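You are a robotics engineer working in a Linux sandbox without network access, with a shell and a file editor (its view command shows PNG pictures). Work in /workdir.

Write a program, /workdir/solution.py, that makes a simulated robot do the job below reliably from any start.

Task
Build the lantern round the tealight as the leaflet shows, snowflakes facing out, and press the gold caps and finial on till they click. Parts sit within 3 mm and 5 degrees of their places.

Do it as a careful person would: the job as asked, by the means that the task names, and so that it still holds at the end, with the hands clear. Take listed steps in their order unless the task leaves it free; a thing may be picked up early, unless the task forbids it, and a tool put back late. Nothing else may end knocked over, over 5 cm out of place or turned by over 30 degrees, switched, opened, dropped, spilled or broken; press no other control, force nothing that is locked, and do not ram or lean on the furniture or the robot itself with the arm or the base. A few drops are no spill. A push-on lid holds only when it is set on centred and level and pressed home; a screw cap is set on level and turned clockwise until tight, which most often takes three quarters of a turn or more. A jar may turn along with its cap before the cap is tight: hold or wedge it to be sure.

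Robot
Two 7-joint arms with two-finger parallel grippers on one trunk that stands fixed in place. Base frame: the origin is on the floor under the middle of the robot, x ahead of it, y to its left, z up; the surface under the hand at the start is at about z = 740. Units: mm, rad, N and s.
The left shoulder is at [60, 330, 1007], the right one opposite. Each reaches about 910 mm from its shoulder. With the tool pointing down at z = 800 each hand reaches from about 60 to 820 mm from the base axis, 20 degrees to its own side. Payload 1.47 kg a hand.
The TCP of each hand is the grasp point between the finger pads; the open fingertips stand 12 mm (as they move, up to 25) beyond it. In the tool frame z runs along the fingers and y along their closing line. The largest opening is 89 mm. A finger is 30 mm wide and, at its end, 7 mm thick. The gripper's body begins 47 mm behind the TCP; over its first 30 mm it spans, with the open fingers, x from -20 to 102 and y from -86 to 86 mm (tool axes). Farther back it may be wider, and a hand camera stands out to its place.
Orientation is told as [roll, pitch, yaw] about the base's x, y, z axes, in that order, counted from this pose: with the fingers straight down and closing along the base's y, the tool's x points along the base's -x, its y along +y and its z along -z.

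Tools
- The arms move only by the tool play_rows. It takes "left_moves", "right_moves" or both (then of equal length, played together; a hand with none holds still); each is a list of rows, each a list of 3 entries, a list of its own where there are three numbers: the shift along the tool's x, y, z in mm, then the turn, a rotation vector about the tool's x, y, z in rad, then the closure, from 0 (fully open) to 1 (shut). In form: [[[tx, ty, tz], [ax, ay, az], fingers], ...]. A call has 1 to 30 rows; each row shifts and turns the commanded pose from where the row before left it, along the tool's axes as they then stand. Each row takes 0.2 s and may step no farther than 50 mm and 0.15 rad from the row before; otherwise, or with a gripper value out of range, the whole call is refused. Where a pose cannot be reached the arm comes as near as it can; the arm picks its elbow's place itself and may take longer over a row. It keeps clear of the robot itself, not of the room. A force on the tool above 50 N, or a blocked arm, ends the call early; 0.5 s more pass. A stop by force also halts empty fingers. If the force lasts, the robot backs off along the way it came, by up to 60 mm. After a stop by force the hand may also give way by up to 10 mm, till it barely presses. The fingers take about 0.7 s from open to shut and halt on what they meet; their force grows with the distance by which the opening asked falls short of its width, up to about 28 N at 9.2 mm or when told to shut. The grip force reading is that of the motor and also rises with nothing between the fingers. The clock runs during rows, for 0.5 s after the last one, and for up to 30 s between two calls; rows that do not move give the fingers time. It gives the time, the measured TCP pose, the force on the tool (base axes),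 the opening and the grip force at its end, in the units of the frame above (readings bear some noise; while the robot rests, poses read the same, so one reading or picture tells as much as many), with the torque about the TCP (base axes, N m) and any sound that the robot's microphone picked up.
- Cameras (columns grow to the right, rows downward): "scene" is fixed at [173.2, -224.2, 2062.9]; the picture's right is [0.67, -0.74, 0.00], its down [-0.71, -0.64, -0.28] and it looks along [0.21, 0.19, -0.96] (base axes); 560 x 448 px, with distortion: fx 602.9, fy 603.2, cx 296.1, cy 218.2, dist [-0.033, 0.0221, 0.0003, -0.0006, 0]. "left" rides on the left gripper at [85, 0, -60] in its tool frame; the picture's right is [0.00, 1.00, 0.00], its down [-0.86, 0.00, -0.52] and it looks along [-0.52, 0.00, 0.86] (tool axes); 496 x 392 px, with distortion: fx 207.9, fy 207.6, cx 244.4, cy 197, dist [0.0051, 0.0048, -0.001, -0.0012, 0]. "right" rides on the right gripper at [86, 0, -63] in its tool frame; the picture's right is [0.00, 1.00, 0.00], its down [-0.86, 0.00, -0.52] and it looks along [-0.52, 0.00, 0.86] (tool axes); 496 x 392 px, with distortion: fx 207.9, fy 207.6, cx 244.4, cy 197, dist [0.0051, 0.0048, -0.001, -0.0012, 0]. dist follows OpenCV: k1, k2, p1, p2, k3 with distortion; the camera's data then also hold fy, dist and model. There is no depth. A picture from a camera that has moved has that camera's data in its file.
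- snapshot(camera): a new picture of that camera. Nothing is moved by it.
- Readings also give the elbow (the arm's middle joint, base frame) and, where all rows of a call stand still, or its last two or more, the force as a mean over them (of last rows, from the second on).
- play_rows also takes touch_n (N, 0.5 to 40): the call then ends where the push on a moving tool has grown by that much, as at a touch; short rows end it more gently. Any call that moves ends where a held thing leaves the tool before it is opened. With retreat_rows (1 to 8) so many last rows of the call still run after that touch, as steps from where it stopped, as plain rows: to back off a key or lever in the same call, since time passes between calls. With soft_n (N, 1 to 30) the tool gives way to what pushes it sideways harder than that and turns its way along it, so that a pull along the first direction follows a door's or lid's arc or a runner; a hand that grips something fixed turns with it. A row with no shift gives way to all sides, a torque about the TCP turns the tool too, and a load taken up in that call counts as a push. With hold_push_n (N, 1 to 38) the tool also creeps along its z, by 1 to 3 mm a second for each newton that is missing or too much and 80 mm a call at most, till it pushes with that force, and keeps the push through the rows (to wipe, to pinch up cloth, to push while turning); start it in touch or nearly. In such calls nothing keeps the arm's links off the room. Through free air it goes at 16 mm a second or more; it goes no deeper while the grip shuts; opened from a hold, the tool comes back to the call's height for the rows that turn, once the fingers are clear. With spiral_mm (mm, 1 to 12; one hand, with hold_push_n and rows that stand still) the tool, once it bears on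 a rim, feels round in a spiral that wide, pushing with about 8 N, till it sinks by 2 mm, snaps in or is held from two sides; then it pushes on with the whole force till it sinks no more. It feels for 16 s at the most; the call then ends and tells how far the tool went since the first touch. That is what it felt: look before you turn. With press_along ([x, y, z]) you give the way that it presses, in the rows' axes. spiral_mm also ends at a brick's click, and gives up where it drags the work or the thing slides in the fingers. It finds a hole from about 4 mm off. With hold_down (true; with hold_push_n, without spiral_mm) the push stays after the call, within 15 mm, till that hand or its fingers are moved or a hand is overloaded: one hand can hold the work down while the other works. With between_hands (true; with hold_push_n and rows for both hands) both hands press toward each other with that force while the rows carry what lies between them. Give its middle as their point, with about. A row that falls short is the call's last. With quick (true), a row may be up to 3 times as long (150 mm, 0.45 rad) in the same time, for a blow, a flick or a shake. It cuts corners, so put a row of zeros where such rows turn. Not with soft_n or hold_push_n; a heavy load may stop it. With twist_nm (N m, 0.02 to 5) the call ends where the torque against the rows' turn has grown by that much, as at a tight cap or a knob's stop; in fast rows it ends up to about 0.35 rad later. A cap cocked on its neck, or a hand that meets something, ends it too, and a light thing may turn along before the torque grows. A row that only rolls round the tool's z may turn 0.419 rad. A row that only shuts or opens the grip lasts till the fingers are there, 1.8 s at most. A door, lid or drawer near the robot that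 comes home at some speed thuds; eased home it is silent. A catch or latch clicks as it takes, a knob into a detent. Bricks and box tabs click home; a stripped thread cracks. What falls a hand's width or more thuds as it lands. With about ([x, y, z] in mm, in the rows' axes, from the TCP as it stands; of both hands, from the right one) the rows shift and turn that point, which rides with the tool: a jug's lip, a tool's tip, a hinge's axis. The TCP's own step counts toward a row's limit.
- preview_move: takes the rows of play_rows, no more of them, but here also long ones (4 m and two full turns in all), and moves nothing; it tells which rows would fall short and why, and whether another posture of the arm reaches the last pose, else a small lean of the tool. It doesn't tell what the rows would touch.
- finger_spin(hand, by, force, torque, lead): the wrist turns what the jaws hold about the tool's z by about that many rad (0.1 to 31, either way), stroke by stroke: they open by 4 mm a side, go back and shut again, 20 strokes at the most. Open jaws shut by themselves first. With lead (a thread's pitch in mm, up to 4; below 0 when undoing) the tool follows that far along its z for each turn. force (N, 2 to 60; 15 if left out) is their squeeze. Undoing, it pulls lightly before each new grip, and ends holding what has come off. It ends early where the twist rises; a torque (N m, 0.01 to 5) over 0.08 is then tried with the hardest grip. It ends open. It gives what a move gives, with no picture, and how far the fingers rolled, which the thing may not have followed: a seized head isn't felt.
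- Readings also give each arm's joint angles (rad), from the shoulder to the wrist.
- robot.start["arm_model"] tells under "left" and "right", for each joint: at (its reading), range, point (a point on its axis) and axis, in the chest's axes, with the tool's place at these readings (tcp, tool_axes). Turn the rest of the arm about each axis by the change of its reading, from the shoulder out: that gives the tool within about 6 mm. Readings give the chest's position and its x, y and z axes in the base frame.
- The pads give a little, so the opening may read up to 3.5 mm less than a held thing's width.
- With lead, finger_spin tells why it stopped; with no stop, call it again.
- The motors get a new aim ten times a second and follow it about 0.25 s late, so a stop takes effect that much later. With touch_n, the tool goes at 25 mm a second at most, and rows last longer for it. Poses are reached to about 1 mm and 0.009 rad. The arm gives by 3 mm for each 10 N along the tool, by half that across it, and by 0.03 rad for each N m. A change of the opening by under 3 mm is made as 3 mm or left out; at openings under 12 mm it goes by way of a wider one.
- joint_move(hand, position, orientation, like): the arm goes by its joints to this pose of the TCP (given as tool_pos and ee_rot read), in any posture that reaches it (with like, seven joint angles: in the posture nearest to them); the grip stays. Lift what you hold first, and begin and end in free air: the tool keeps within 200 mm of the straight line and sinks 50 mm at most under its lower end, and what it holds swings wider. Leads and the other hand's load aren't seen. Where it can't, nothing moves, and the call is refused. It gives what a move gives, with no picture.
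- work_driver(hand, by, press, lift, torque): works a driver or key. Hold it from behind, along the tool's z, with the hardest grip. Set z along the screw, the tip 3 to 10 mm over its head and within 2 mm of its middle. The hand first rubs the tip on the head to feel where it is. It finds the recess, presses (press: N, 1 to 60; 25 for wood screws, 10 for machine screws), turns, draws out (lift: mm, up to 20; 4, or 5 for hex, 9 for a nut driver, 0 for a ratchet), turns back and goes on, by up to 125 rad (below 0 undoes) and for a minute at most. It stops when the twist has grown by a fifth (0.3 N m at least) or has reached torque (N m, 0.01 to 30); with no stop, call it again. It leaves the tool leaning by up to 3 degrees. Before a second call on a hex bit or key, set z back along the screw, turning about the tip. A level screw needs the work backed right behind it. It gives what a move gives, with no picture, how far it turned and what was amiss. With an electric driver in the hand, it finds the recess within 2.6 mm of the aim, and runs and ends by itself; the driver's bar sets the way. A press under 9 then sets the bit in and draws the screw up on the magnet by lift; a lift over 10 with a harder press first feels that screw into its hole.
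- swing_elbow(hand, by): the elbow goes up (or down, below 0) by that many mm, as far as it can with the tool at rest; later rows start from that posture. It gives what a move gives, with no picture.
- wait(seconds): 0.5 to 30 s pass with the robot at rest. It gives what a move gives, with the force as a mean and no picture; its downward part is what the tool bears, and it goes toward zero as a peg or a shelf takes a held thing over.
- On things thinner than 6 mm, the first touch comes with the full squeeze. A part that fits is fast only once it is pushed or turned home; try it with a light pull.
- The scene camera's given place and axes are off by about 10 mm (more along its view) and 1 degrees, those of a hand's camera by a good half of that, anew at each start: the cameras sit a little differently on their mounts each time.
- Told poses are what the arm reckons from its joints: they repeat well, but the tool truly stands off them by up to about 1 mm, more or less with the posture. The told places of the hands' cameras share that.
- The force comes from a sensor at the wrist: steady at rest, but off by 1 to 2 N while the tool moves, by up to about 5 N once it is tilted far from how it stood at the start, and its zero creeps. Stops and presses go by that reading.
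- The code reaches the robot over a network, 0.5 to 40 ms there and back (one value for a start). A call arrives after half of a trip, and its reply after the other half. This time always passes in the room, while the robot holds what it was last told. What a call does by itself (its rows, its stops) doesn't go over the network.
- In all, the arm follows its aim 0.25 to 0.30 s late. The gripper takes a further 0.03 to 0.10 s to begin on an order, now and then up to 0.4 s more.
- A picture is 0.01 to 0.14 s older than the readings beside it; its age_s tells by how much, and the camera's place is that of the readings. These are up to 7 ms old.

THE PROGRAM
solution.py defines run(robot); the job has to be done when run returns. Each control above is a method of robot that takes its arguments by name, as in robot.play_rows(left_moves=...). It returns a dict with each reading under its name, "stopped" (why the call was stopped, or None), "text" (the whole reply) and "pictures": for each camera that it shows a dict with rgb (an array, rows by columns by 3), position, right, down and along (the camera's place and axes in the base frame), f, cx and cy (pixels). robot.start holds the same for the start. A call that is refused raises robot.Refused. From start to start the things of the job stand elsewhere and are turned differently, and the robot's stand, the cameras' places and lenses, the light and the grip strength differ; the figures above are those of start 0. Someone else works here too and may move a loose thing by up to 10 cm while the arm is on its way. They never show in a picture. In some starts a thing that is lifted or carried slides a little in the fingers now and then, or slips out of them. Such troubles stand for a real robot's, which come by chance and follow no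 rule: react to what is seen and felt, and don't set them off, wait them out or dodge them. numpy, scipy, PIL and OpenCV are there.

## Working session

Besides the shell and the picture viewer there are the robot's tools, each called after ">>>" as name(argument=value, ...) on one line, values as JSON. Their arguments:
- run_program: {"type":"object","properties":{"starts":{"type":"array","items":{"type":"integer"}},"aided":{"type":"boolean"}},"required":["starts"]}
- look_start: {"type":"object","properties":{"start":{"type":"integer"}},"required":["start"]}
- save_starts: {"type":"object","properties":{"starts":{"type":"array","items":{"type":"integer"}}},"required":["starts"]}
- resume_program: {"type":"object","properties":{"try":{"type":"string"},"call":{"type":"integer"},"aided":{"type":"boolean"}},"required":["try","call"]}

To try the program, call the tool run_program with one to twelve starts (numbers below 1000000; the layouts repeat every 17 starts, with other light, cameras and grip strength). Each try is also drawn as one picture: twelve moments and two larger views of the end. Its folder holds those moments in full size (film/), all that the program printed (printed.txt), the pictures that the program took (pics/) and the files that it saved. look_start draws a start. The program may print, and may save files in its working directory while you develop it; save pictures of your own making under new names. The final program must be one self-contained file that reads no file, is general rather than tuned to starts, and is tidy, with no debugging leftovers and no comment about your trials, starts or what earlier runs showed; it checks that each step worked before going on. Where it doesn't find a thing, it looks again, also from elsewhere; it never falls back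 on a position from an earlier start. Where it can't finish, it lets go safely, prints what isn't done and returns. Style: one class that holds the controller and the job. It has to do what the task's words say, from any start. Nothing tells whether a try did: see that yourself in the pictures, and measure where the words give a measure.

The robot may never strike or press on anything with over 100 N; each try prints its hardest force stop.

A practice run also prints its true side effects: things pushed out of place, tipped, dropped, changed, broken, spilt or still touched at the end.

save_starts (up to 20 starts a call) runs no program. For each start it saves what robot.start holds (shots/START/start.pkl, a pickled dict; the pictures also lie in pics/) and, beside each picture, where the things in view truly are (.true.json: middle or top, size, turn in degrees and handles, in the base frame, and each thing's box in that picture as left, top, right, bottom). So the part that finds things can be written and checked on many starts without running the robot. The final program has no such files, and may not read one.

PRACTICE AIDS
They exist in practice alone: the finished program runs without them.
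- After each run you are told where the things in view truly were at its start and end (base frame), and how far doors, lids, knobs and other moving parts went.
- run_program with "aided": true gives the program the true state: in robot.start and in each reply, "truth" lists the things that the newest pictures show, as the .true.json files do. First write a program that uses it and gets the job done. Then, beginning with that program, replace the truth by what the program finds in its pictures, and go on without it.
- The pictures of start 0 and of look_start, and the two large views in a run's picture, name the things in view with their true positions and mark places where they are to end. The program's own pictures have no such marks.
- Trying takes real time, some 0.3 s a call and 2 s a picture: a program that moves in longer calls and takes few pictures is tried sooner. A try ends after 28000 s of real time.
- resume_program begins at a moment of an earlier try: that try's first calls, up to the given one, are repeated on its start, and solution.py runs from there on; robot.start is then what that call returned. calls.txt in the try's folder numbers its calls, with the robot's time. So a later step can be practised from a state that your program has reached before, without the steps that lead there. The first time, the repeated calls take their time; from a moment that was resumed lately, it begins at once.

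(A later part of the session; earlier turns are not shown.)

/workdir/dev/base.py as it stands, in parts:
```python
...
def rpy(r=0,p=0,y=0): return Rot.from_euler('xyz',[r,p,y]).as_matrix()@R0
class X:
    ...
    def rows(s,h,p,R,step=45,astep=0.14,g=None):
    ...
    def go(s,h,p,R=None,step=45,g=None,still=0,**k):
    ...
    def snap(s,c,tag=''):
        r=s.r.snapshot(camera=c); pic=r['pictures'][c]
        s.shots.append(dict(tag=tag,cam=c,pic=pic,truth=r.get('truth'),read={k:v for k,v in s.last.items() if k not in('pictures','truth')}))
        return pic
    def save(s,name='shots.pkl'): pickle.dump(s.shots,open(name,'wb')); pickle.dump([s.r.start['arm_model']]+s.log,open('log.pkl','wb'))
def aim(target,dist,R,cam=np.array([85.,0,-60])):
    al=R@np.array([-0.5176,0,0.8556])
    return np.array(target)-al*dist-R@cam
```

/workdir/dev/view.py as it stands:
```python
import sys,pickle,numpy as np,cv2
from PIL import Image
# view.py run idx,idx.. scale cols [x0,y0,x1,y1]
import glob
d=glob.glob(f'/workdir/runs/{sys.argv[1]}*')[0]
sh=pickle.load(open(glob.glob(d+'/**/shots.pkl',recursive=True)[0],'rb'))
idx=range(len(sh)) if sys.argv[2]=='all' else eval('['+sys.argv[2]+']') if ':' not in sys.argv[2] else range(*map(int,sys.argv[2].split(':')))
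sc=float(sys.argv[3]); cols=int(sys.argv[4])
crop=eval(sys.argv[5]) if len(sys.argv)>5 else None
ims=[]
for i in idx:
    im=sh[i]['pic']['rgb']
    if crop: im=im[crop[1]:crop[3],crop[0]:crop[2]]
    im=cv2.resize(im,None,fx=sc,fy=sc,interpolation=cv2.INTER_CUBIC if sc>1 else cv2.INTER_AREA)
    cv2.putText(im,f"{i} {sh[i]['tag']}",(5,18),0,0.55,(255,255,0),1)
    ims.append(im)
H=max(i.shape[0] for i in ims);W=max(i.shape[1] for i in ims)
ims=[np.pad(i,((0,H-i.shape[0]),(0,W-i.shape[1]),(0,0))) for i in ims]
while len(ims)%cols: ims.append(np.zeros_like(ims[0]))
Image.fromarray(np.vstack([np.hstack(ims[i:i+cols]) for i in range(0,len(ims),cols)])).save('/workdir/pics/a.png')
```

View /workdir/pics/b.png

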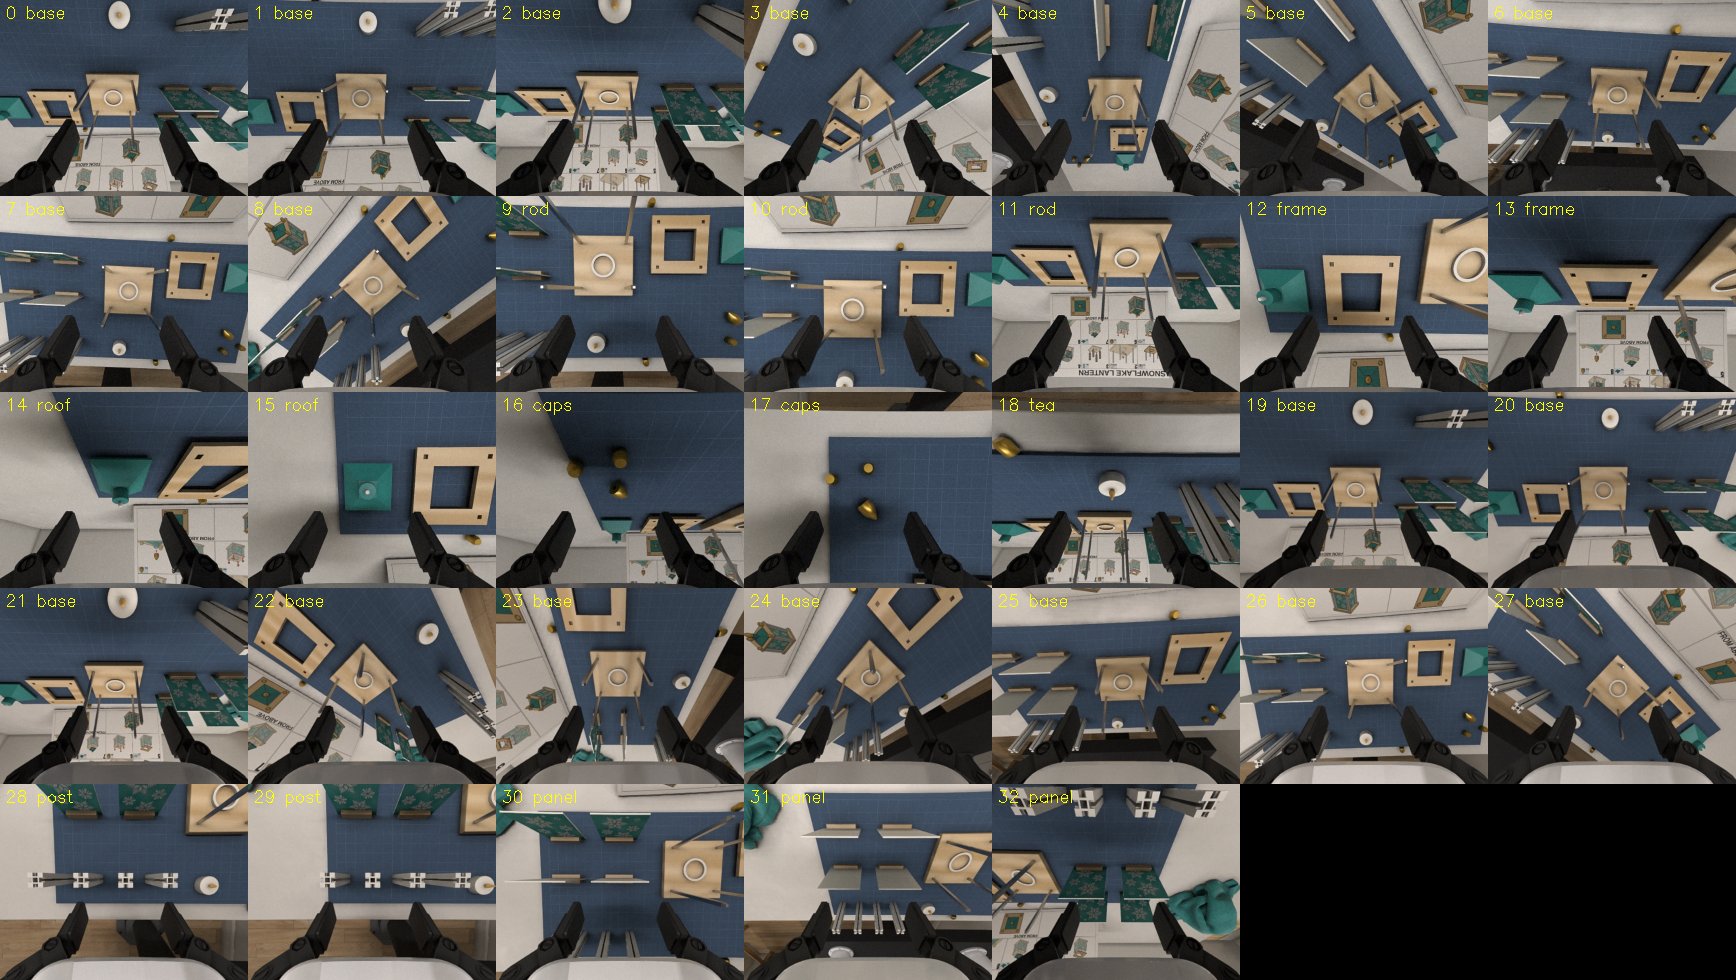

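View /workdir/pics/a.png

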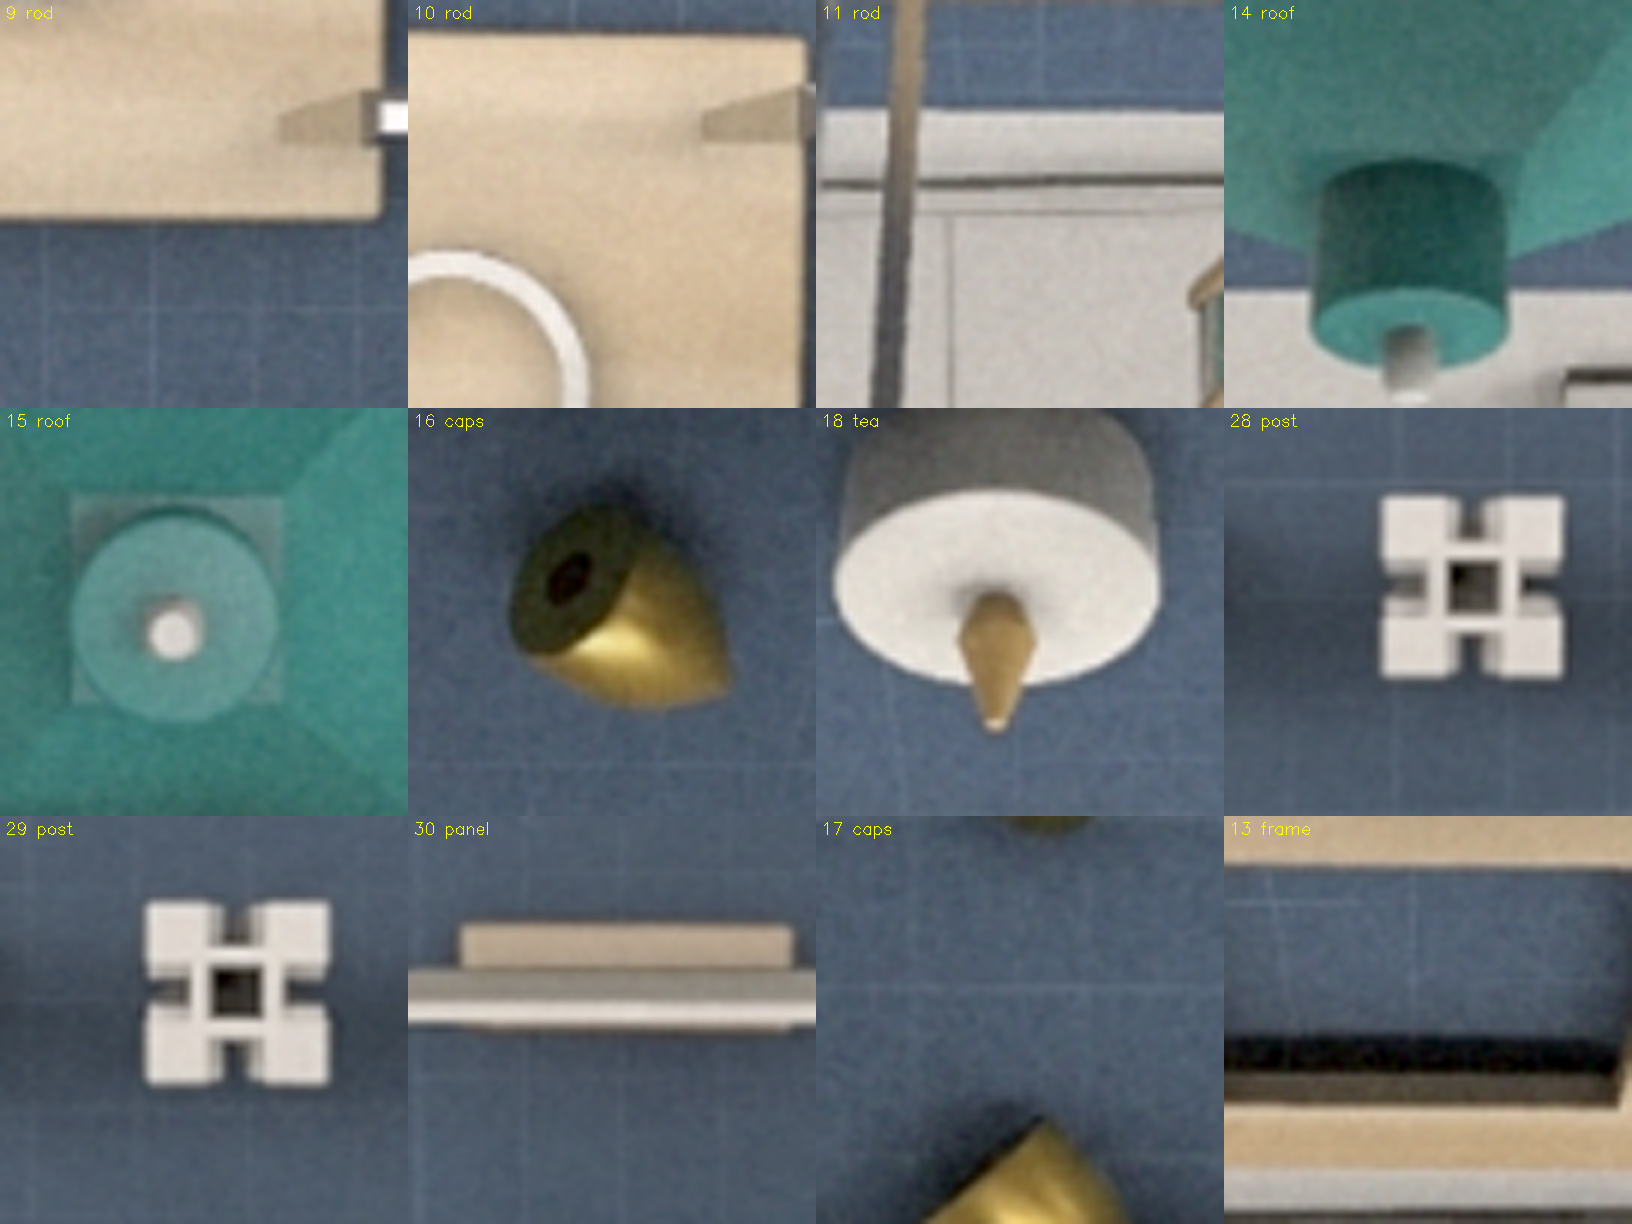

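```bash
cd /workdir/dev; cat > vis.py <<'E'
import numpy as np, cv2, pickle, glob
from scipy.spatial.transform import Rotation as Rot
from scipy.ndimage import gaussian_filter1d
from types import SimpleNamespace as NS
from PIL import Image
np.set_printoptions(precision=3,suppress=True,linewidth=200)
R0=np.diag([-1.,1,-1])
def pose(p=(0,0,0),rv=(0,0,0)):
    T=np.eye(4); T[:3,:3]=cv2.Rodrigues(np.array(rv,float))[0]; T[:3,3]=p; return T
def inv(T):
    I=np.eye(4); I[:3,:3]=T[:3,:3].T; I[:3,3]=-T[:3,:3].T@T[:3,3]; return I
def app(T,P): return P@T[:3,:3].T+T[:3,3]
def toolpose(r,h):
    T=np.eye(4); T[:3,:3]=Rot.from_euler('xyz',r[h+'_ee_rot']).as_matrix()@R0; T[:3,3]=r[h+'_tool_pos']; return T
def campose(p):
    T=np.eye(4); T[:3,:3]=Rot.from_matrix(np.c_[p['right'],p['down'],p['along']]).as_matrix(); T[:3,3]=p['position']; return T
def load(run,gamma=1.0):
    out=[]
    for s in pickle.load(open(glob.glob(f'/workdir/runs/{run}*')[0]+'/shots.pkl','rb')):
        p=s['pic']; h=s['cam']
        out.append(NS(img=(p['rgb']/255.).astype(np.float32)**gamma,rgb=p['rgb'],pic=p,told=campose(p),hand=h,tool=toolpose(s['read'],h) if h!='scene' else None,read=s['read'],tag=s['tag']))
    return out
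def proj(v,Pc):
    p=v.pic; x=Pc[...,0]/Pc[...,2]; y=Pc[...,1]/Pc[...,2]; k1,k2,p1,p2,k3=p['dist']; r2=x*x+y*y
    g=1+r2*(k1+r2*(k2+r2*k3))
    return np.stack([p['f']*(x*g+2*p1*x*y+p2*(r2+2*x*x))+p['cx'],p['fy']*(y*g+p1*(r2+2*y*y)+2*p2*x*y)+p['cy']],-1)
def seg(a,b,n,m=0.12):
    a=np.array(a,float);b=np.array(b,float); t=np.linspace(m,1-m,n)[:,None]
    return np.c_[a+(b-a)*t,np.tile((b-a)/np.linalg.norm(b-a),(n,1))]
def loop(pts,n,m=0.12): return np.vstack([seg(pts[i],pts[(i+1)%len(pts)],n,m) for i in range(len(pts))])
def square(h,z,n,c=(0,0),hy=None,m=0.12):
    hy=h if hy is None else hy
    return loop([(c[0]+h,c[1]+hy,z),(c[0]-h,c[1]+hy,z),(c[0]-h,c[1]-hy,z),(c[0]+h,c[1]-hy,z)],n,m)
def circle(r,z,n,c=(0,0)):
    a=np.arange(n)*2*np.pi/n
    return np.c_[c[0]+r*np.cos(a),c[1]+r*np.sin(a),np.full(n,z),-np.sin(a),np.cos(a),0*a]
def measure(v,uv,nrm,reach):
    s=np.arange(-reach-2,reach+2.01,0.5); tan=nrm[:,::-1]*[1,-1]
    pr=0
    for k in (-1,0,1):
        q=(uv[:,None]+s[None,:,None]*nrm[:,None]+k*tan[:,None]).astype(np.float32)
        pr=pr+cv2.remap(v.img,q[...,0],q[...,1],cv2.INTER_CUBIC,borderMode=cv2.BORDER_REPLICATE)/3
    g=np.linalg.norm(gaussian_filter1d(pr,1.2,axis=1,order=1,mode='nearest'),axis=2)*2
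    pk=(g[:,1:-1]>=g[:,:-2])&(g[:,1:-1]>g[:,2:])&(abs(s[1:-1])<=reach)
    sc=g[:,1:-1]*pk*np.exp(-0.5*(s[1:-1]/(0.8*reach))**2)
    j=sc.argmax(1)+1; i=np.arange(len(uv))
    a,b,c=g[i,j-1],g[i,j],g[i,j+1]
    d=s[j]+0.25*(a-c)/np.minimum(a-2*b+c,-1e-9)
    return d,b*(sc.max(1)>0)
def fit(items,x0,sig,reaches=(8,5,3,2,2),mins=0.025,ret=False):
    x=np.array(x0,float); sig=np.array(sig,float)*np.ones(len(x))
    def uvs(x,sel=None):
        out=[]
        for k,(v,T,E) in enumerate(items(x)):
            out.append(proj(v,app(T,E[:,:3])))
        return np.vstack(out)
    for reach in reaches:
        N=[];D=[];W=[];I=[]
        for k,(v,T,E) in enumerate(items(x)):
            Pc=app(T,E[:,:3]); uv=proj(v,Pc); t=proj(v,app(T,E[:,:3]+0.1*E[:,3:6]))-uv
            t/=np.linalg.norm(t,axis=1)[:,None]+1e-12; n=t[:,::-1]*[1,-1]
            d,s=measure(v,uv,n,reach)
            ok=(s>mins)&(Pc[:,2]>20)&(uv[:,0]>3)&(uv[:,0]<492)&(uv[:,1]>3)&(uv[:,1]<388)
            N.append(n);D.append(np.where(ok,d,0));W.append(ok*np.minimum(s/0.08,1));I.append(np.full(len(d),k))
        N,D,W,I=np.vstack(N),np.hstack(D),np.hstack(W),np.hstack(I)
        u0=uvs(x); J=np.stack([((uvs(x+np.eye(len(x))[i]*sig[i]*1e-3)-u0)*N).sum(1)/1e-3 for i in range(len(x))],1)
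        dx=np.zeros(len(x))
        for c in (reach/2,reach/3,reach/5,reach/6,reach/6):
            r=D-J@dx; w=W/(1+(r/c)**2)**2/0.3**2
            H=J.T@(J*w[:,None])+np.eye(len(x))
            dx=np.linalg.solve(H,J.T@(w*D)-(x-x0)/sig)
        x=x+dx*sig
    r=D-J@dx; good=(W>0)&(abs(r)<0.8)
    info=NS(rms=np.sqrt((r[good]**2).mean()),frac=good.mean(),sd=np.sqrt(np.diag(np.linalg.inv(H)))*sig,r=r,W=W,I=I,good=good)
    return x,info
def draw(lst,half=None,sc=4,cols=3,name='a'):
    ims=[]
    for v,P in lst:
        uv=proj(v,P); c=np.round(np.median(uv,0)).astype(int); hf=half or 60
        im=np.pad(v.rgb,((2*hf,2*hf),(2*hf,2*hf),(0,0)))[c[1]+hf:c[1]+3*hf,c[0]+hf:c[0]+3*hf]
        im=(255*(im/255.)**0.75).astype(np.uint8)
        im=cv2.resize(im,None,fx=sc,fy=sc,interpolation=cv2.INTER_CUBIC)
        for u in (uv-c+hf+0.5)*sc-0.5: cv2.circle(im,tuple(np.round(u*16).astype(int).tolist()),16,(255,0,0),-1,cv2.LINE_AA,4)
        ims.append(im)
    while len(ims)%cols: ims.append(np.zeros_like(ims[0]))
    Image.fromarray(np.vstack([np.hstack(ims[i:i+cols]) for i in range(0,len(ims),cols)])).save(f'/workdir/pics/{name}.png')
E
cat > t3.py <<'E'
from vis import *
V=load('004')
for v in V[::3]:
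    M=inv(v.tool)@v.told; print(v.hand,M[:3,3],Rot.from_matrix(M[:3,:3]).as_rotvec(),v.pic['age_s'])
# rough base place from wood blob
for i in (0,4,6,19,23,25):
    v=V[i]; im=v.img; m=((im[...,0]-im[...,2])>0.12).astype(np.uint8)
    n,l,st,ce=cv2.connectedComponentsWithStats(m); k=1+np.argmin(np.linalg.norm(ce[1:]-[244,197],axis=1)+1e3*(st[1:,4]<2000))
    ys,xs=np.nonzero(l==k); d=np.c_[(xs-244.4)/207.9,(ys-197)/207.6,0*xs+1]@v.told[:3,:3].T; P=v.told[:3,3]+d*((760-v.told[2,3])/d[:,2:])
    print(i,np.percentile(P[:,0],[1,99]),np.percentile(P[:,1],[1,99]))
E
python3 t3.py
```

```text
right [ 86.2    -0.314 -64.7  ] [-0.427 -0.426  1.528] 0.08
right [ 86.055   0.273 -64.829] [-0.427 -0.425  1.528] 0.069
right [ 86.257   0.451 -64.942] [-0.425 -0.426  1.528] 0.068
right [ 87.082   0.004 -64.502] [-0.425 -0.426  1.527] 0.086
right [ 86.583  -0.56  -64.932] [-0.426 -0.426  1.527] 0.067
right [ 86.502  -0.518 -64.665] [-0.426 -0.424  1.527] 0.066
right [ 85.44    0.017 -64.317] [-0.426 -0.427  1.529] 0.087
left [ 84.88    0.18  -60.682] [-0.427 -0.425  1.528] 0.082
left [ 84.458   0.345 -60.853] [-0.425 -0.426  1.528] 0.094
left [ 84.032  -0.579 -60.57 ] [-0.425 -0.426  1.528] 0.069
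left [ 84.265  -0.172 -60.788] [-0.425 -0.425  1.529] 0.071
0 [497.029 621.616] [-85.281  37.403]
4 [496.521 620.613] [-225.899   45.004]
6 [500.902 624.203] [-77.096  44.265]
19 [499.214 617.282] [-74.701  40.4  ]
23 [499.897 615.93 ] [-79.875  36.559]
25 [504.099 619.91 ] [-77.986  36.567]
```

```bash
cd /workdir/dev; cat > t4.py <<'E'
from vis import *
import sys
for gamma in (1.0,2.2):
  V=load('004',gamma)
  for mode in ('told','tool'):
    for h,idx in (('right',range(0,9)),('left',range(19,28))):
        M=inv(V[idx[0]].tool)@V[idx[0]].told
        cam=lambda v:v.told if mode=='told' else v.tool@M
        def items(x):
            E=square(x[10],0,14)
            return [(V[i],inv(cam(V[i])@pose(x[:3],x[3:6]))@pose(x[6:9],(0,0,x[9])),E) for i in idx]
        x,info=fit(items,[0,0,0,0,0,0,559,-20,760,0,60],[5,5,5,.02,.02,.02,10,10,5,.05,3],(14,10,6,4,3,2,2))
        print(gamma,mode,h,x[:3],x[3:6]*1e3,x[6:],'rms %.3f frac %.2f'%(info.rms,info.frac),info.sd[[0,1,2,6,8,10]])
        if gamma==1:
          for i in idx:
            def it(y): return [(V[i],inv(cam(V[i])@pose(x[:3],x[3:6]))@pose(y[:3],(0,0,y[3])),square(x[10],0,14))]
            y,inf=fit(it,x[6:10],[3,3,3,.02],(3,2,2)); print('    ',(y-x[6:10])*[1,1,1,1e3],'%.3f'%inf.rms,end=';' if i%3 else '\n')
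          print()
E
python3 t4.py
```

```text
1.0 told right [ 1.444  1.765 -0.592] [-9.251  7.462 -6.696] [560.331 -19.418 766.018   0.003  61.48 ] rms 0.222 frac 0.94 [0.565 0.377 2.89  0.091 0.193 0.688]
     [ 0.119 -0.123  0.048  0.322] 0.099
     [-0.116 -0.053 -0.111 -2.652] 0.126;     [-0.143 -0.094  0.196  0.895] 0.157;     [ 0.766  0.399  0.133 -0.296] 0.068
     [ 0.032  0.006 -0.266 -0.327] 0.163;     [ 0.006 -0.191 -0.082  0.225] 0.116;     [-0.157 -0.129 -0.279  1.824] 0.164
     [-0.203  0.354  0.11  -0.541] 0.111;     [ 0.054 -0.112  0.242  0.03 ] 0.066;
1.0 told left [-3.973  1.193 -7.555] [-11.603   8.73  -11.622] [559.605 -19.05  765.235   0.008  59.532] rms 0.187 frac 0.95 [0.525 0.415 2.748 0.095 0.198 0.631]
     [-0.046  0.122  0.636 -0.223] 0.156;     [-0.125  0.056  0.042  1.644] 0.178;     [-0.011  0.094 -0.028  1.059] 0.138
     [ 0.015 -0.058  0.229  0.519] 0.092;     [-0.066  0.218 -0.606 -0.71 ] 0.135;     [ 0.173 -0.534  0.292 -0.475] 0.111
     [-0.221 -0.078 -0.459  0.867] 0.207;     [ 0.065  0.011  0.084 -1.073] 0.082;     [-0.181  0.123  0.433 -0.724] 0.066

1.0 tool right [ 2.862  1.784 -0.506] [-6.281  2.765 -1.191] [560.076 -19.426 764.97   -0.003  61.609] rms 0.179 frac 0.94 [0.543 0.371 2.854 0.09  0.192 0.679]
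     [-0.027 -0.044 -0.047 -0.397] 0.109
     [-0.264  0.096 -0.028 -2.645] 0.123;     [-0.147 -0.114  0.043 -0.225] 0.108;     [ 0.341  0.095  0.098 -0.64 ] 0.061
     [-0.2   -0.287 -0.082 -1.091] 0.161;     [ 0.257 -0.181  0.081  0.198] 0.120;     [-0.118  0.081 -0.314  1.064] 0.175
     [ 0.07   0.082 -0.045  1.027] 0.116;     [-0.012  0.121  0.229  0.016] 0.071;
1.0 tool left [-2.864  0.959 -9.5  ] [-11.54    3.725  -4.155] [559.809 -19.507 764.755  -0.002  60.104] rms 0.166 frac 0.95 [0.507 0.4   2.724 0.093 0.194 0.625]
     [-0.252  0.168  0.414  0.405] 0.158;     [0.085 0.011 0.054 1.661] 0.179;     [ 0.151 -0.035 -0.115 -0.843] 0.137
     [ 0.021 -0.09  -0.035  1.35 ] 0.089;     [-0.051  0.449 -0.651 -0.451] 0.136;     [ 0.055 -0.179  0.011 -0.693] 0.109
     [-0.458 -0.028 -0.422 -0.354] 0.204;     [ 0.012  0.039  0.054 -0.231] 0.082;     [ 0.047  0.182  0.52  -0.834] 0.058

2.2 told right [ 1.826  1.51  -0.579] [-10.15    6.137  -6.01 ] [560.336 -19.389 765.991   0.002  61.196] rms 0.231 frac 0.94 [0.55  0.381 2.89  0.091 0.188 0.684]
2.2 told left [-4.331  0.568 -8.786] [-13.529   9.764 -10.598] [559.67  -19.134 764.947   0.007  59.514] rms 0.171 frac 0.95 [0.523 0.412 2.771 0.093 0.2   0.634]
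2.2 tool right [ 3.001  1.457 -0.689] [-7.426  2.253  0.185] [560.074 -19.41  764.898  -0.005  61.396] rms 0.163 frac 0.94 [0.535 0.366 2.855 0.09  0.187 0.676]
2.2 tool left [ -2.91    0.167 -10.685] [-14.016   3.791  -3.591] [559.834 -19.566 764.521  -0.002  60.046] rms 0.155 frac 0.95 [0.507 0.402 2.721 0.092 0.196 0.622]
```

```bash
cd /workdir/dev; cat > t5.py <<'E'
from vis import *
V=load('004',1.5)
def box(c,h): return np.r_[c,h].astype(float)
def hidden(P,eye,B,shr=0.15):
    d=eye-P; d=np.where(abs(d)<1e-9,1e-9,d)
    lo=(B[None,:,:3]-(B[None,:,3:]-shr)-P[:,None])/d[:,None]; hi=(B[None,:,:3]+(B[None,:,3:]-shr)-P[:,None])/d[:,None]
    t0=np.minimum(lo,hi).max(2); t1=np.maximum(lo,hi).min(2)
    return ((t0<t1)&(t1>0)&(t0<1)).any(1)
def boxedges(c,h,n):
    c=np.array(c,float); E=[square(h[0],c[2]+h[2],n,c[:2],h[1]),square(h[0],c[2]-h[2],n,c[:2],h[1])]
    for sx in(-1,1):
        for sy in(-1,1): E.append(seg(c+[sx*h[0],sy*h[1],-h[2]],c+[sx*h[0],sy*h[1],h[2]],n))
    return np.vstack(E)
if __name__=='__main__':
  C={}
  for h,idx,post in (('right',list(range(0,13)),[]),('left',list(range(19,28)),[28,29])):
    M=inv(V[idx[0]].tool)@V[idx[0]].told
    def items(x):
        out=[]
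        for i in idx+post:
            W=inv(V[i].tool@M@pose(x[:3],x[3:6]))
            if i in post:
                E=np.vstack([square(9,848,2,(405,y),m=0.15) for y in (115,170,225,280)]); out.append((V[i],W,E))
            else:
                out.append((V[i],W@pose(x[6:9],(0,0,x[9])),square(x[10],0,14)))
                out.append((V[i],W@pose([605,-180,762]),np.vstack([square(59,0,10),square(x[11],0,5)])))
        return out
    x,info=fit(items,[2,1,0,-.006,.003,0,560,-20,764,0,60,32] if h=='right' else [-3,1,-9,-.012,.003,-.004,560,-20,764,0,60,32] ,[5,5,5,.02,.02,.02,10,10,5,.05,3,3],(6,4,3,2,2))
    print(h,x[:3],x[3:6]*1e3,x[6:],'rms %.3f frac %.2f'%(info.rms,info.frac),info.sd[[0,1,2,6,8,10]])
    C[h]=M@pose(x[:3],x[3:6]); print(C[h])
  pickle.dump(C,open('cal0.pkl','wb'))
E
python3 t5.py
```

```text
right [ 3.011  0.913 -0.583] [-8.643  2.146 -3.638] [560.167 -19.412 764.613  -0.001  61.639  32.909] rms 0.241 frac 0.92 [0.07  0.077 0.036 0.025 0.054 0.02 ]
[[  0.005  -0.851  -0.525  85.723]
 [  1.      0.004   0.003   2.697]
 [ -0.     -0.525   0.851 -65.673]
 [  0.      0.      0.      1.   ]]
left [ -3.572   0.185 -16.293] [-13.23    5.808  -5.475] [560.036 -20.025 763.976   0.     61.615  32.845] rms 0.175 frac 0.89 [0.067 0.061 0.039 0.031 0.075 0.026]
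[[  0.007  -0.849  -0.528  92.87 ]
 [  1.      0.005   0.006  -3.503]
 [ -0.002  -0.528   0.849 -74.739]
 [  0.      0.      0.      1.   ]]
```

```bash
cd /workdir/dev; cat > t6.py <<'E'
from vis import *
from t5 import hidden,box,boxedges
C=pickle.load(open('cal0.pkl','rb'))
for g in (1,1.5,2.2):
    V=load('004',g)
    W=lambda i:inv(V[i].tool@C[V[i].hand])
    # post top: outer half, bore half, core half, mouth half
    for i,y in((28,170),(29,225)):
        def items(x):
            a,b,c,m=x[3:7]; E=[square(b,0,3,m=0.3)]
            for k in range(4):
                R=pose(rv=(0,0,k*np.pi/2))
                e=np.vstack([seg((a,3.5,0),(a,8,0),3),seg((a,-3.5,0),(a,-8,0),3),seg((c,-.5,0),(c,.5,0),1,.5),seg((6,m,0),(8,m,0),2),seg((6,-m,0),(8,-m,0),2)])
                E.append(np.c_[app(R,e[:,:3]),app(R,e[:,3:])])
            return [(V[i],W(i)@pose([x[0],x[1],848],(0,0,x[2])),np.vstack(E))]
        x,info=fit(items,[405,y,0,9,2.8,4.5,2.4],[2,2,.03,1,1,1,1],(2,1.5,1.2,1.2)); print(g,'post',x,info.rms)
    for idx in([12],[13],[15],[9,10],[7]):
        def items(x):
            E=np.vstack([square(x[3],0,10),square(x[4],0,6)]+[square(x[6],0,2,(sx*x[5],sy*x[5]),m=.35) for sx in(-1,1) for sy in(-1,1)])
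            return [(V[i],W(i)@pose([x[0],x[1],762],(0,0,x[2])),E) for i in idx]
        x,info=fit(items,[605,-180,0,59,33,45.5,3.2],[2,2,.03,1,1,1,1],(3,2,1.5,1.2,1.2)); print(g,'frame',idx,x,info.rms)
E
python3 t6.py
```

```text
1 post [405.11  169.972   0.001   9.131   2.833   4.634   3.112] 0.1707386273062386
1 post [404.939 224.728   0.001   9.133   2.676   4.675   2.885] 0.10715197139779101
1 frame [12] [ 605.201 -179.611   -0.003   59.219   32.865   46.039    3.199] 0.15341290291023674
1 frame [13] [ 606.448 -179.725   -0.002   59.534   33.091   46.301    3.142] 0.13876855576307232
1 frame [15] [ 605.744 -179.651   -0.001   59.16    32.871   46.049    3.146] 0.13971254835665875
1 frame [9, 10] [ 605.018 -179.798   -0.001   59.371   32.851   46.149    3.2  ] 0.2162158964017094
1 frame [7] [ 605.467 -179.785    0.      59.294   32.836   46.064    3.157] 0.11581388386167055
1.5 post [405.124 169.955   0.001   9.049   2.922   4.562   3.122] 0.19410842403740136
1.5 post [404.95  224.741   0.002   9.041   2.803   4.603   2.903] 0.11804558355354836
1.5 frame [12] [ 605.209 -179.597   -0.002   59.161   32.975   46.058    3.259] 0.15149864275146352
1.5 frame [13] [ 606.439 -179.717   -0.002   59.46    33.158   46.303    3.267] 0.12248915941588007
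1.5 frame [15] [ 605.742 -179.64    -0.001   59.093   32.91    46.044    3.234] 0.12199948678744187
1.5 frame [9, 10] [ 605.032 -179.79    -0.001   59.251   32.963   46.167    3.288] 0.2061905616076417
1.5 frame [7] [ 605.464 -179.766    0.      59.21    32.952   46.044    3.217] 0.10836961053113281
2.2 post [405.127 169.912  -0.002   8.973   2.986   4.505   3.081] 0.1821759036764017
2.2 post [404.964 224.748   0.002   8.947   2.901   4.54    2.937] 0.1263952792900158
2.2 frame [12] [ 605.218 -179.589   -0.002   59.084   33.071   46.078    3.325] 0.13516443188318727
2.2 frame [13] [ 606.414 -179.706   -0.002   59.365   33.239   46.307    3.375] 0.11843075070015505
2.2 frame [15] [ 605.739 -179.631   -0.001   59.013   32.973   46.024    3.325] 0.12850232271063114
2.2 frame [9, 10] [ 605.035 -179.773   -0.001   59.11    33.072   46.185    3.358] 0.20800403060276348
2.2 frame [7] [ 605.453 -179.747    0.      59.091   33.091   46.021    3.296] 0.10715909068523888
```

```bash
cd /workdir/dev; cat > t7.py <<'E'
from vis import *
from t5 import hidden,box,boxedges
C=pickle.load(open('cal0.pkl','rb'))
V=load('004',2.2)
W=lambda i:inv(V[i].tool@C[V[i].hand])
B=pose([560,-20,0])
idx=list(range(0,12))+list(range(19,28))
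def run(name,Ef,x0,sig,idx,T=B,reach=(3,2,1.5,1.5),show=None,**k):
    # x[:3] shift
    def items(x): return [(V[i],W(i)@T@pose([x[0],x[1],0]),Ef(x[2:],inv(W(i)@T)[:3,3])) for i in idx]
    x,info=fit(items,[0,0]+x0,[1,1]+sig,reach,mins=0.004); print(name,x,'rms %.3f %.2f'%(info.rms,info.frac))
    if show: draw([(v,app(T_,E[:,:3])) for v,T_,E in [items(x)[j] for j in show]],name=name,**k)
    return x
run('base',lambda x,e:square(x[0],x[1],14),[61.5,764],[1,1],idx)
run('ring',lambda x,e:np.vstack([circle(x[0],x[2],24),circle(x[1],x[2],24)]),[20,24,770],[2,2,3],idx,reach=(2,2,1.5,1.5))
def tips(x,e): return np.vstack([square(x[0],x[1],1,(sx*46,sy*46),m=.5) for sx in(-1,1) for sy in(-1,1)])
for z in (875,880,885): run('tips',tips,[1.5,z],[.5,3],[1,7,8,9,10,26],reach=(2,2,1.5,1.5))
def rods(x,e,zs=(775,870)):
    E=[]
    for sx in(-1,1):
        for sy in(-1,1):
            c=np.array([sx*46,sy*46.]); d=c-e[:2]; cs=np.array([[1,1],[1,-1],[-1,1],[-1,-1]])
            a=np.arctan2(np.cross(d,d+cs*2.5),(d+cs*2.5)@d)
            for k in (a.argmin(),a.argmax()): E.append(seg([*(c+cs[k]*x[0]),zs[0]],[*(c+cs[k]*x[0]),zs[1]],10))
    return np.vstack(E)
run('rods',rods,[2.5],[.5],[0,2,4,6,11,19,21,23,25],reach=(2,2,1.5,1.5))
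T=pose([605,-310,0])
run('roofedge',lambda x,e:square(x[0],x[1],10),[37,755],[1,3],[12,14,15],T)
run('knobtop',lambda x,e:circle(x[0],x[1],20),[10,792],[1,3],[12,14,15],T)
run('pintop',lambda x,e:circle(x[0],x[1],12),[2,801],[1,3],[12,14,15],T,reach=(2,2,1.5,1.5))
run('plateau',lambda x,e:square(x[0],x[1],2,m=.1),[12,777],[1,3],[12,14,15],T,reach=(2,2,1.5,1.5))
run('tea',lambda x,e:circle(x[0],x[1],24),[19,766],[1,3],[18,0,1,19,20],pose([392,-3,0]))
run('captop',lambda x,e:circle(x[0],x[1],16),[6,764],[1,1],[16,17],pose([395,-305,0]))
E
python3 t7.py 2>&1 | grep -v -i -e deprec -e arctan
```

```text
base [  0.133   0.292  61.474 764.259] rms 0.255 0.95
ring [  0.079   0.216  19.773  23.808 770.173] rms 0.246 0.98
tips [  0.219   0.486   1.495 875.107] rms 0.382 0.45
tips [ -0.092   0.476   1.275 880.762] rms 0.335 0.72
tips [ -0.402  -0.33    1.336 884.982] rms 0.421 0.49
rods [-0.172  0.336  2.539] rms 0.346 0.87
roofedge [  0.215   0.012  37.07  756.524] rms 0.309 0.85
knobtop [  0.436   0.259  10.337 793.8  ] rms 0.299 0.73
pintop [  0.537   0.336   2.002 801.273] rms 0.290 0.81
plateau [  0.512   0.165  12.002 778.065] rms 0.261 0.75
tea [  0.214   0.705  18.728 765.387] rms 0.313 0.92
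captop [  0.591   0.426   5.396 764.336] rms 0.336 0.91
```

```bash
cd /workdir; cat dev/base.py > solution.py; cat >> solution.py <<'E'
def run(robot):
    x=X(robot); x.verbose=True
    def Z(a): return Rot.from_rotvec([0,0,a]).as_matrix()
    x.go('left',[430,130,1000])
    Rr=Z(np.pi/2)@rpy(0,-1.02,0)
    p=aim([430,130,1040],230,Rr)
    print(robot.preview_move(right_moves=x.rows('right',p,Rr,400,3))['text'])
    e=Rot.from_matrix(Rr@R0).as_euler('xyz')
    x.go('right',[427,-250,1100])
    x.last=robot.joint_move(hand='right',position=list(p),orientation=list(e)); print(x.last['text'])
    for yaw in (0,np.pi/2):
        for g in (0,0.1,0.57,0.8,1):
            x.go('left',[430,130,1000],rpy(0,0,yaw),g=g,still=5)
            x.snap('right',f'{yaw:.1f} {g}')
            if yaw==0: x.snap('left',f'{g}')
    x.go('right',aim([430,130,990],150,Rr),Rr,still=2)
    x.go('left',[430,130,1000],rpy(0,0,np.pi/2),g=0.8,still=5);x.snap('right')
    x.go('left',[430,130,1000],rpy(0,0,0),g=0.8,still=5);x.snap('right')
    x.snap('scene')
    print(x.last['text'])
    x.save()
E
```

```text
(no output)
```

>>> run_program(starts=[0])

```text
start 0: the program ran to its end; ended at 33 s after 35 calls; force stops 1, the hardest at 57 N; side effects: none; picture: runs/005_start0/film.png
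truly, at the start (base frame, mm): battery tealight middle [392.0, -3.0, 765.0], turned -79.0 degrees; grooved post middle [405.0, 280.0, 798.0], turned -90.0 degrees; snowflake panel middle [539.0, 255.0, 798.0], turned -90.0 degrees; grooved post middle [405.0, 225.0, 798.0], turned -90.0 degrees; snowflake panel middle [539.0, 140.0, 798.0], turned -90.0 degrees; grooved post middle [405.0, 170.0, 798.0], turned -90.0 degrees; snowflake panel middle [629.0, 255.0, 798.0], turned -90.0 degrees; grooved post middle [405.0, 115.0, 798.0], turned -90.0 degrees; snowflake panel middle [629.0, 140.0, 798.0], turned -90.0 degrees; crown frame middle [605.0, -180.0, 759.0], turned -90.0 degrees; lantern roof middle [605.0, -310.0, 774.0], turned -90.0 degrees; corner cap middle [409.0, -353.0, 756.0], turned 128.0 degrees; corner cap middle [698.0, -123.0, 748.0], turned -25.0 degrees; corner cap middle [341.0, -117.0, 748.0], turned -80.0 degrees; corner cap middle [395.0, -305.0, 756.0], turned -90.0 degrees; pointed finial middle [451.0, -303.0, 758.0], turned 38.0 degrees
truly, at the end (base frame, mm): battery tealight middle [392.0, -3.0, 765.0], turned -79.0 degrees; grooved post middle [405.0, 280.0, 798.0], turned -90.0 degrees; snowflake panel middle [539.0, 255.0, 798.0], turned -90.0 degrees; grooved post middle [405.0, 225.0, 798.0], turned -90.0 degrees; snowflake panel middle [539.0, 140.0, 798.0], turned -90.0 degrees; grooved post middle [405.0, 170.0, 798.0], turned -90.0 degrees; snowflake panel middle [629.0, 255.0, 798.0], turned -90.0 degrees; grooved post middle [405.0, 115.0, 798.0], turned -90.0 degrees; snowflake panel middle [629.0, 140.0, 798.0], turned -90.0 degrees; crown frame middle [605.0, -180.0, 759.0], turned -90.0 degrees; lantern roof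 middle [605.0, -310.0, 774.0], turned -90.0 degrees; corner cap middle [409.0, -353.0, 756.0], turned 128.0 degrees; corner cap middle [698.0, -123.0, 748.0], turned -25.0 degrees; corner cap middle [341.0, -117.0, 748.0], turned -80.0 degrees; corner cap middle [395.0, -305.0, 756.0], turned -90.0 degrees; pointed finial middle [451.0, -303.0, 758.0], turned 38.0 degrees
1.0]]
left t 9.2 to [ 430  130 1000] err [-0.7 -0.4 -0.1] [0.    0.    0.001] F [0.2, -0.1, 0.0] w 88.8
left t 11.0 to [ 430  130 1000] err [0.3 0.3 0. ] [0.    0.    0.001] F [-0.3, 0.0, 0.3] w 79.9
left t 12.9 to [ 430  130 1000] err [0.3 0.3 0. ] [0.    0.    0.001] F [-0.2, -0.2, 0.1] w 38.1
left t 14.7 to [ 430  130 1000] err [-0.5 -0.5 -0.2] [0.    0.    0.001] F [-0.1, 0.0, 0.0] w 18.1
left t 16.5 to [ 430  130 1000] err [0.2 0.5 0. ] [ 0.     0.    -0.009] F [-0.4, -0.1, 0.2] w 0.0
left t 20.6 to [ 430  130 1000] err [0.3 0.1 0.1] [-0.     0.002  0.005] F [0.2, 0.1, 0.5] w 88.8
left t 22.3 to [ 430  130 1000] err [0.3 0.1 0.1] [ 0.     0.002 -0.004] F [-0.2, 0.4, -0.1] w 79.9
left t 24.1 to [ 430  130 1000] err [0.3 0.1 0.1] [ 0.     0.002 -0.004] F [-0.3, 0.7, 0.1] w 38.1
left t 25.9 to [ 430  130 1000] err [0.3 0.1 0.1] [-0.     0.002  0.005] F [-0.3, 0.2, -0.1] w 18.1
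left t 27.7 to [ 430  130 1000] err [-0.6 -1.  -0.2] [ 0.    -0.011  0.005] F [-0.1, 0.4, -0.2] w 0.0
right t 29.3 to [ 430.    75.6 1032. ] err [  5.7 -10.    7.8] [ 0.02  -0.001 -0.014] F [-3.3, -20.0, 11.8] w 88.8
left t 31.1 to [ 430  130 1000] err [ 1.   6.8 -4.9] [0.002 0.014 0.028] F [6.1, 30.7, -18.1] w 18.1
STOP stopped in row 4 (left hand): the force on the tool passed its limit at 57 N (the readings are from after the stop) (hand on the other arm); the commanded pose is now the measured one
left t 32.5 to [ 430  130 1000] err [11.8 15.1 -3.2] [0.036 0.051 1.347] F [2.8, 2.8, 1.0] w 18.1
time: 32.5
left_tool_pos: [441.8, 145.1, 996.8]
left_ee_rot: [0.056, 0.016, 1.348]
left_wrist_force: [2.8, 2.8, 1.0]
left_moment: [-0.46, 0.25, 0.45]
left_grip_width: 18.1
left_grasp_force: 0.1
left_joint angles: [0.553, -0.129, -0.11, 2.086, 0.014, 1.236, -1.354]
left_elbow: [75.0, 328.0, 1304.2]
right_tool_pos: [422.6, 69.6, 1043.7]
right_ee_rot: [-0.061, -1.049, 1.583]
right_wrist_force: [-4.4, -1.9, -1.0]
right_moment: [0.06, -0.16, -0.2]
right_grip_width: 88.8
right_grasp_force: 0.2
right_joint angles: [0.49, -0.134, 0.127, 2.271, 1.398, 0.77, 1.234]
right_elbow: [67.9, -318.0, 1304.0]
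left joints allow a turn about the tool's z of: [1.745, -4.363]
chest position: [0.0, 0.0, 1007.1]
chest axes: [[1.0, 0.0001, 0.0001], [-0.0001, 1.0, -0.0001], [-0.0001, 0.0001, 1.0]]
stops so far: 1, the hardest at 57 N
stopped in row 4 (left hand): the force on the tool passed its limit at 57 N (the readings are from after the stop) (hand on the other arm); the commanded pose is now the measured one
```

```bash
cd /workdir; head -c 2200 runs/005_start0/printed.txt; python3 dev/view.py 005 0,6,8,10,13,14 1.2 3
```

```text
left t 1.2 to [ 430  130 1000] err [ 0.1 -0.1 -0.1] [ 0.002  0.    -0.   ] F [-0.1, 0.0, 0.3] w 88.8
right hand would fall short: row 1 (row 1: joint 2, 7 at its end (1 is at the shoulder); short by 21.0 mm and 0.209 rad; another posture of the arm reaches the last pose)
right t 2.4 to [ 427 -250 1100] err [-0.6 -0.2 -0.1] [ 0.002 -0.002  0.   ] F [0.0, 0.2, 0.0] w 88.8
time: 7.5
left_tool_pos: [430.1, 130.3, 999.9]
left_ee_rot: [0.0, 0.0, 0.001]
left_wrist_force: [0.2, 0.1, 0.1]
left_moment: [-0.02, 0.02, 0.0]
left_grip_width: 88.8
left_grasp_force: 0.0
left_joint angles: [0.709, -0.187, -0.197, 2.143, -0.04, 1.183, -2.613]
left_elbow: [64.0, 340.1, 1304.0]
right_tool_pos: [429.9, -4.2, 1082.4]
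right_ee_rot: [0.0, -1.018, 1.572]
right_wrist_force: [0.0, 0.1, 0.0]
right_moment: [-0.02, 0.0, -0.01]
right_grip_width: 88.8
right_grasp_force: 0.1
right_joint angles: [0.393, -0.248, 0.005, 2.265, 1.171, 1.023, 1.353]
right_elbow: [40.0, -337.9, 1303.9]
chest position: [0.1, -0.1, 1007.1]
chest axes: [[1.0, 0.0, 0.0], [0.0, 1.0, 0.0], [0.0, 0.0, 1.0]]
left t 9.2 to [ 430  130 1000] err [-0.7 -0.4 -0.1] [0.    0.    0.001] F [0.2, -0.1, 0.0] w 88.8
left t 11.0 to [ 430  130 1000] err [0.3 0.3 0. ] [0.    0.    0.001] F [-0.3, 0.0, 0.3] w 79.9
left t 12.9 to [ 430  130 1000] err [0.3 0.3 0. ] [0.    0.    0.001] F [-0.2, -0.2, 0.1] w 38.1
left t 14.7 to [ 430  130 1000] err [-0.5 -0.5 -0.2] [0.    0.    0.001] F [-0.1, 0.0, 0.0] w 18.1
left t 16.5 to [ 430  130 1000] err [0.2 0.5 0. ] [ 0.     0.    -0.009] F [-0.4, -0.1, 0.2] w 0.0
left t 20.6 to [ 430  130 1000] err [0.3 0.1 0.1] [-0.     0.002  0.005] F [0.2, 0.1, 0.5] w 88.8
left t 22.3 to [ 430  130 1000] err [0.3 0.1 0.1] [ 0.     0.002 -0.004] F [-0.2, 0.4, -0.1] w 79.9
left t 24.1 to [ 430  130 1000] err [0.3 0.1 0.1] [ 0.     0.002 -0.004] F [-0.3, 0.7, 0.1] w 38.1
left t 25.9 to [ 430  130 1000] err [0.3 0.1 0.1] [-0.     0.002  0.005] F [-0.3, 0.2, -0.1] w 18.1
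left t 27.7 to [ 430  130 1000] err [-0.6 -1.  -0.2] [ 0.    -0.011  0.005] F [-0.1, 0.4, -0.2] w 0.0
right t 29.3 to [ 430.    75.6 1032. ] err [  5.7 -10.    7.8] [ 0.02  -0.001 -0.014] F [-3.3, -20.0, 11.8] w 88.8
left t 31.1 to [ 430  130 1000] err
```

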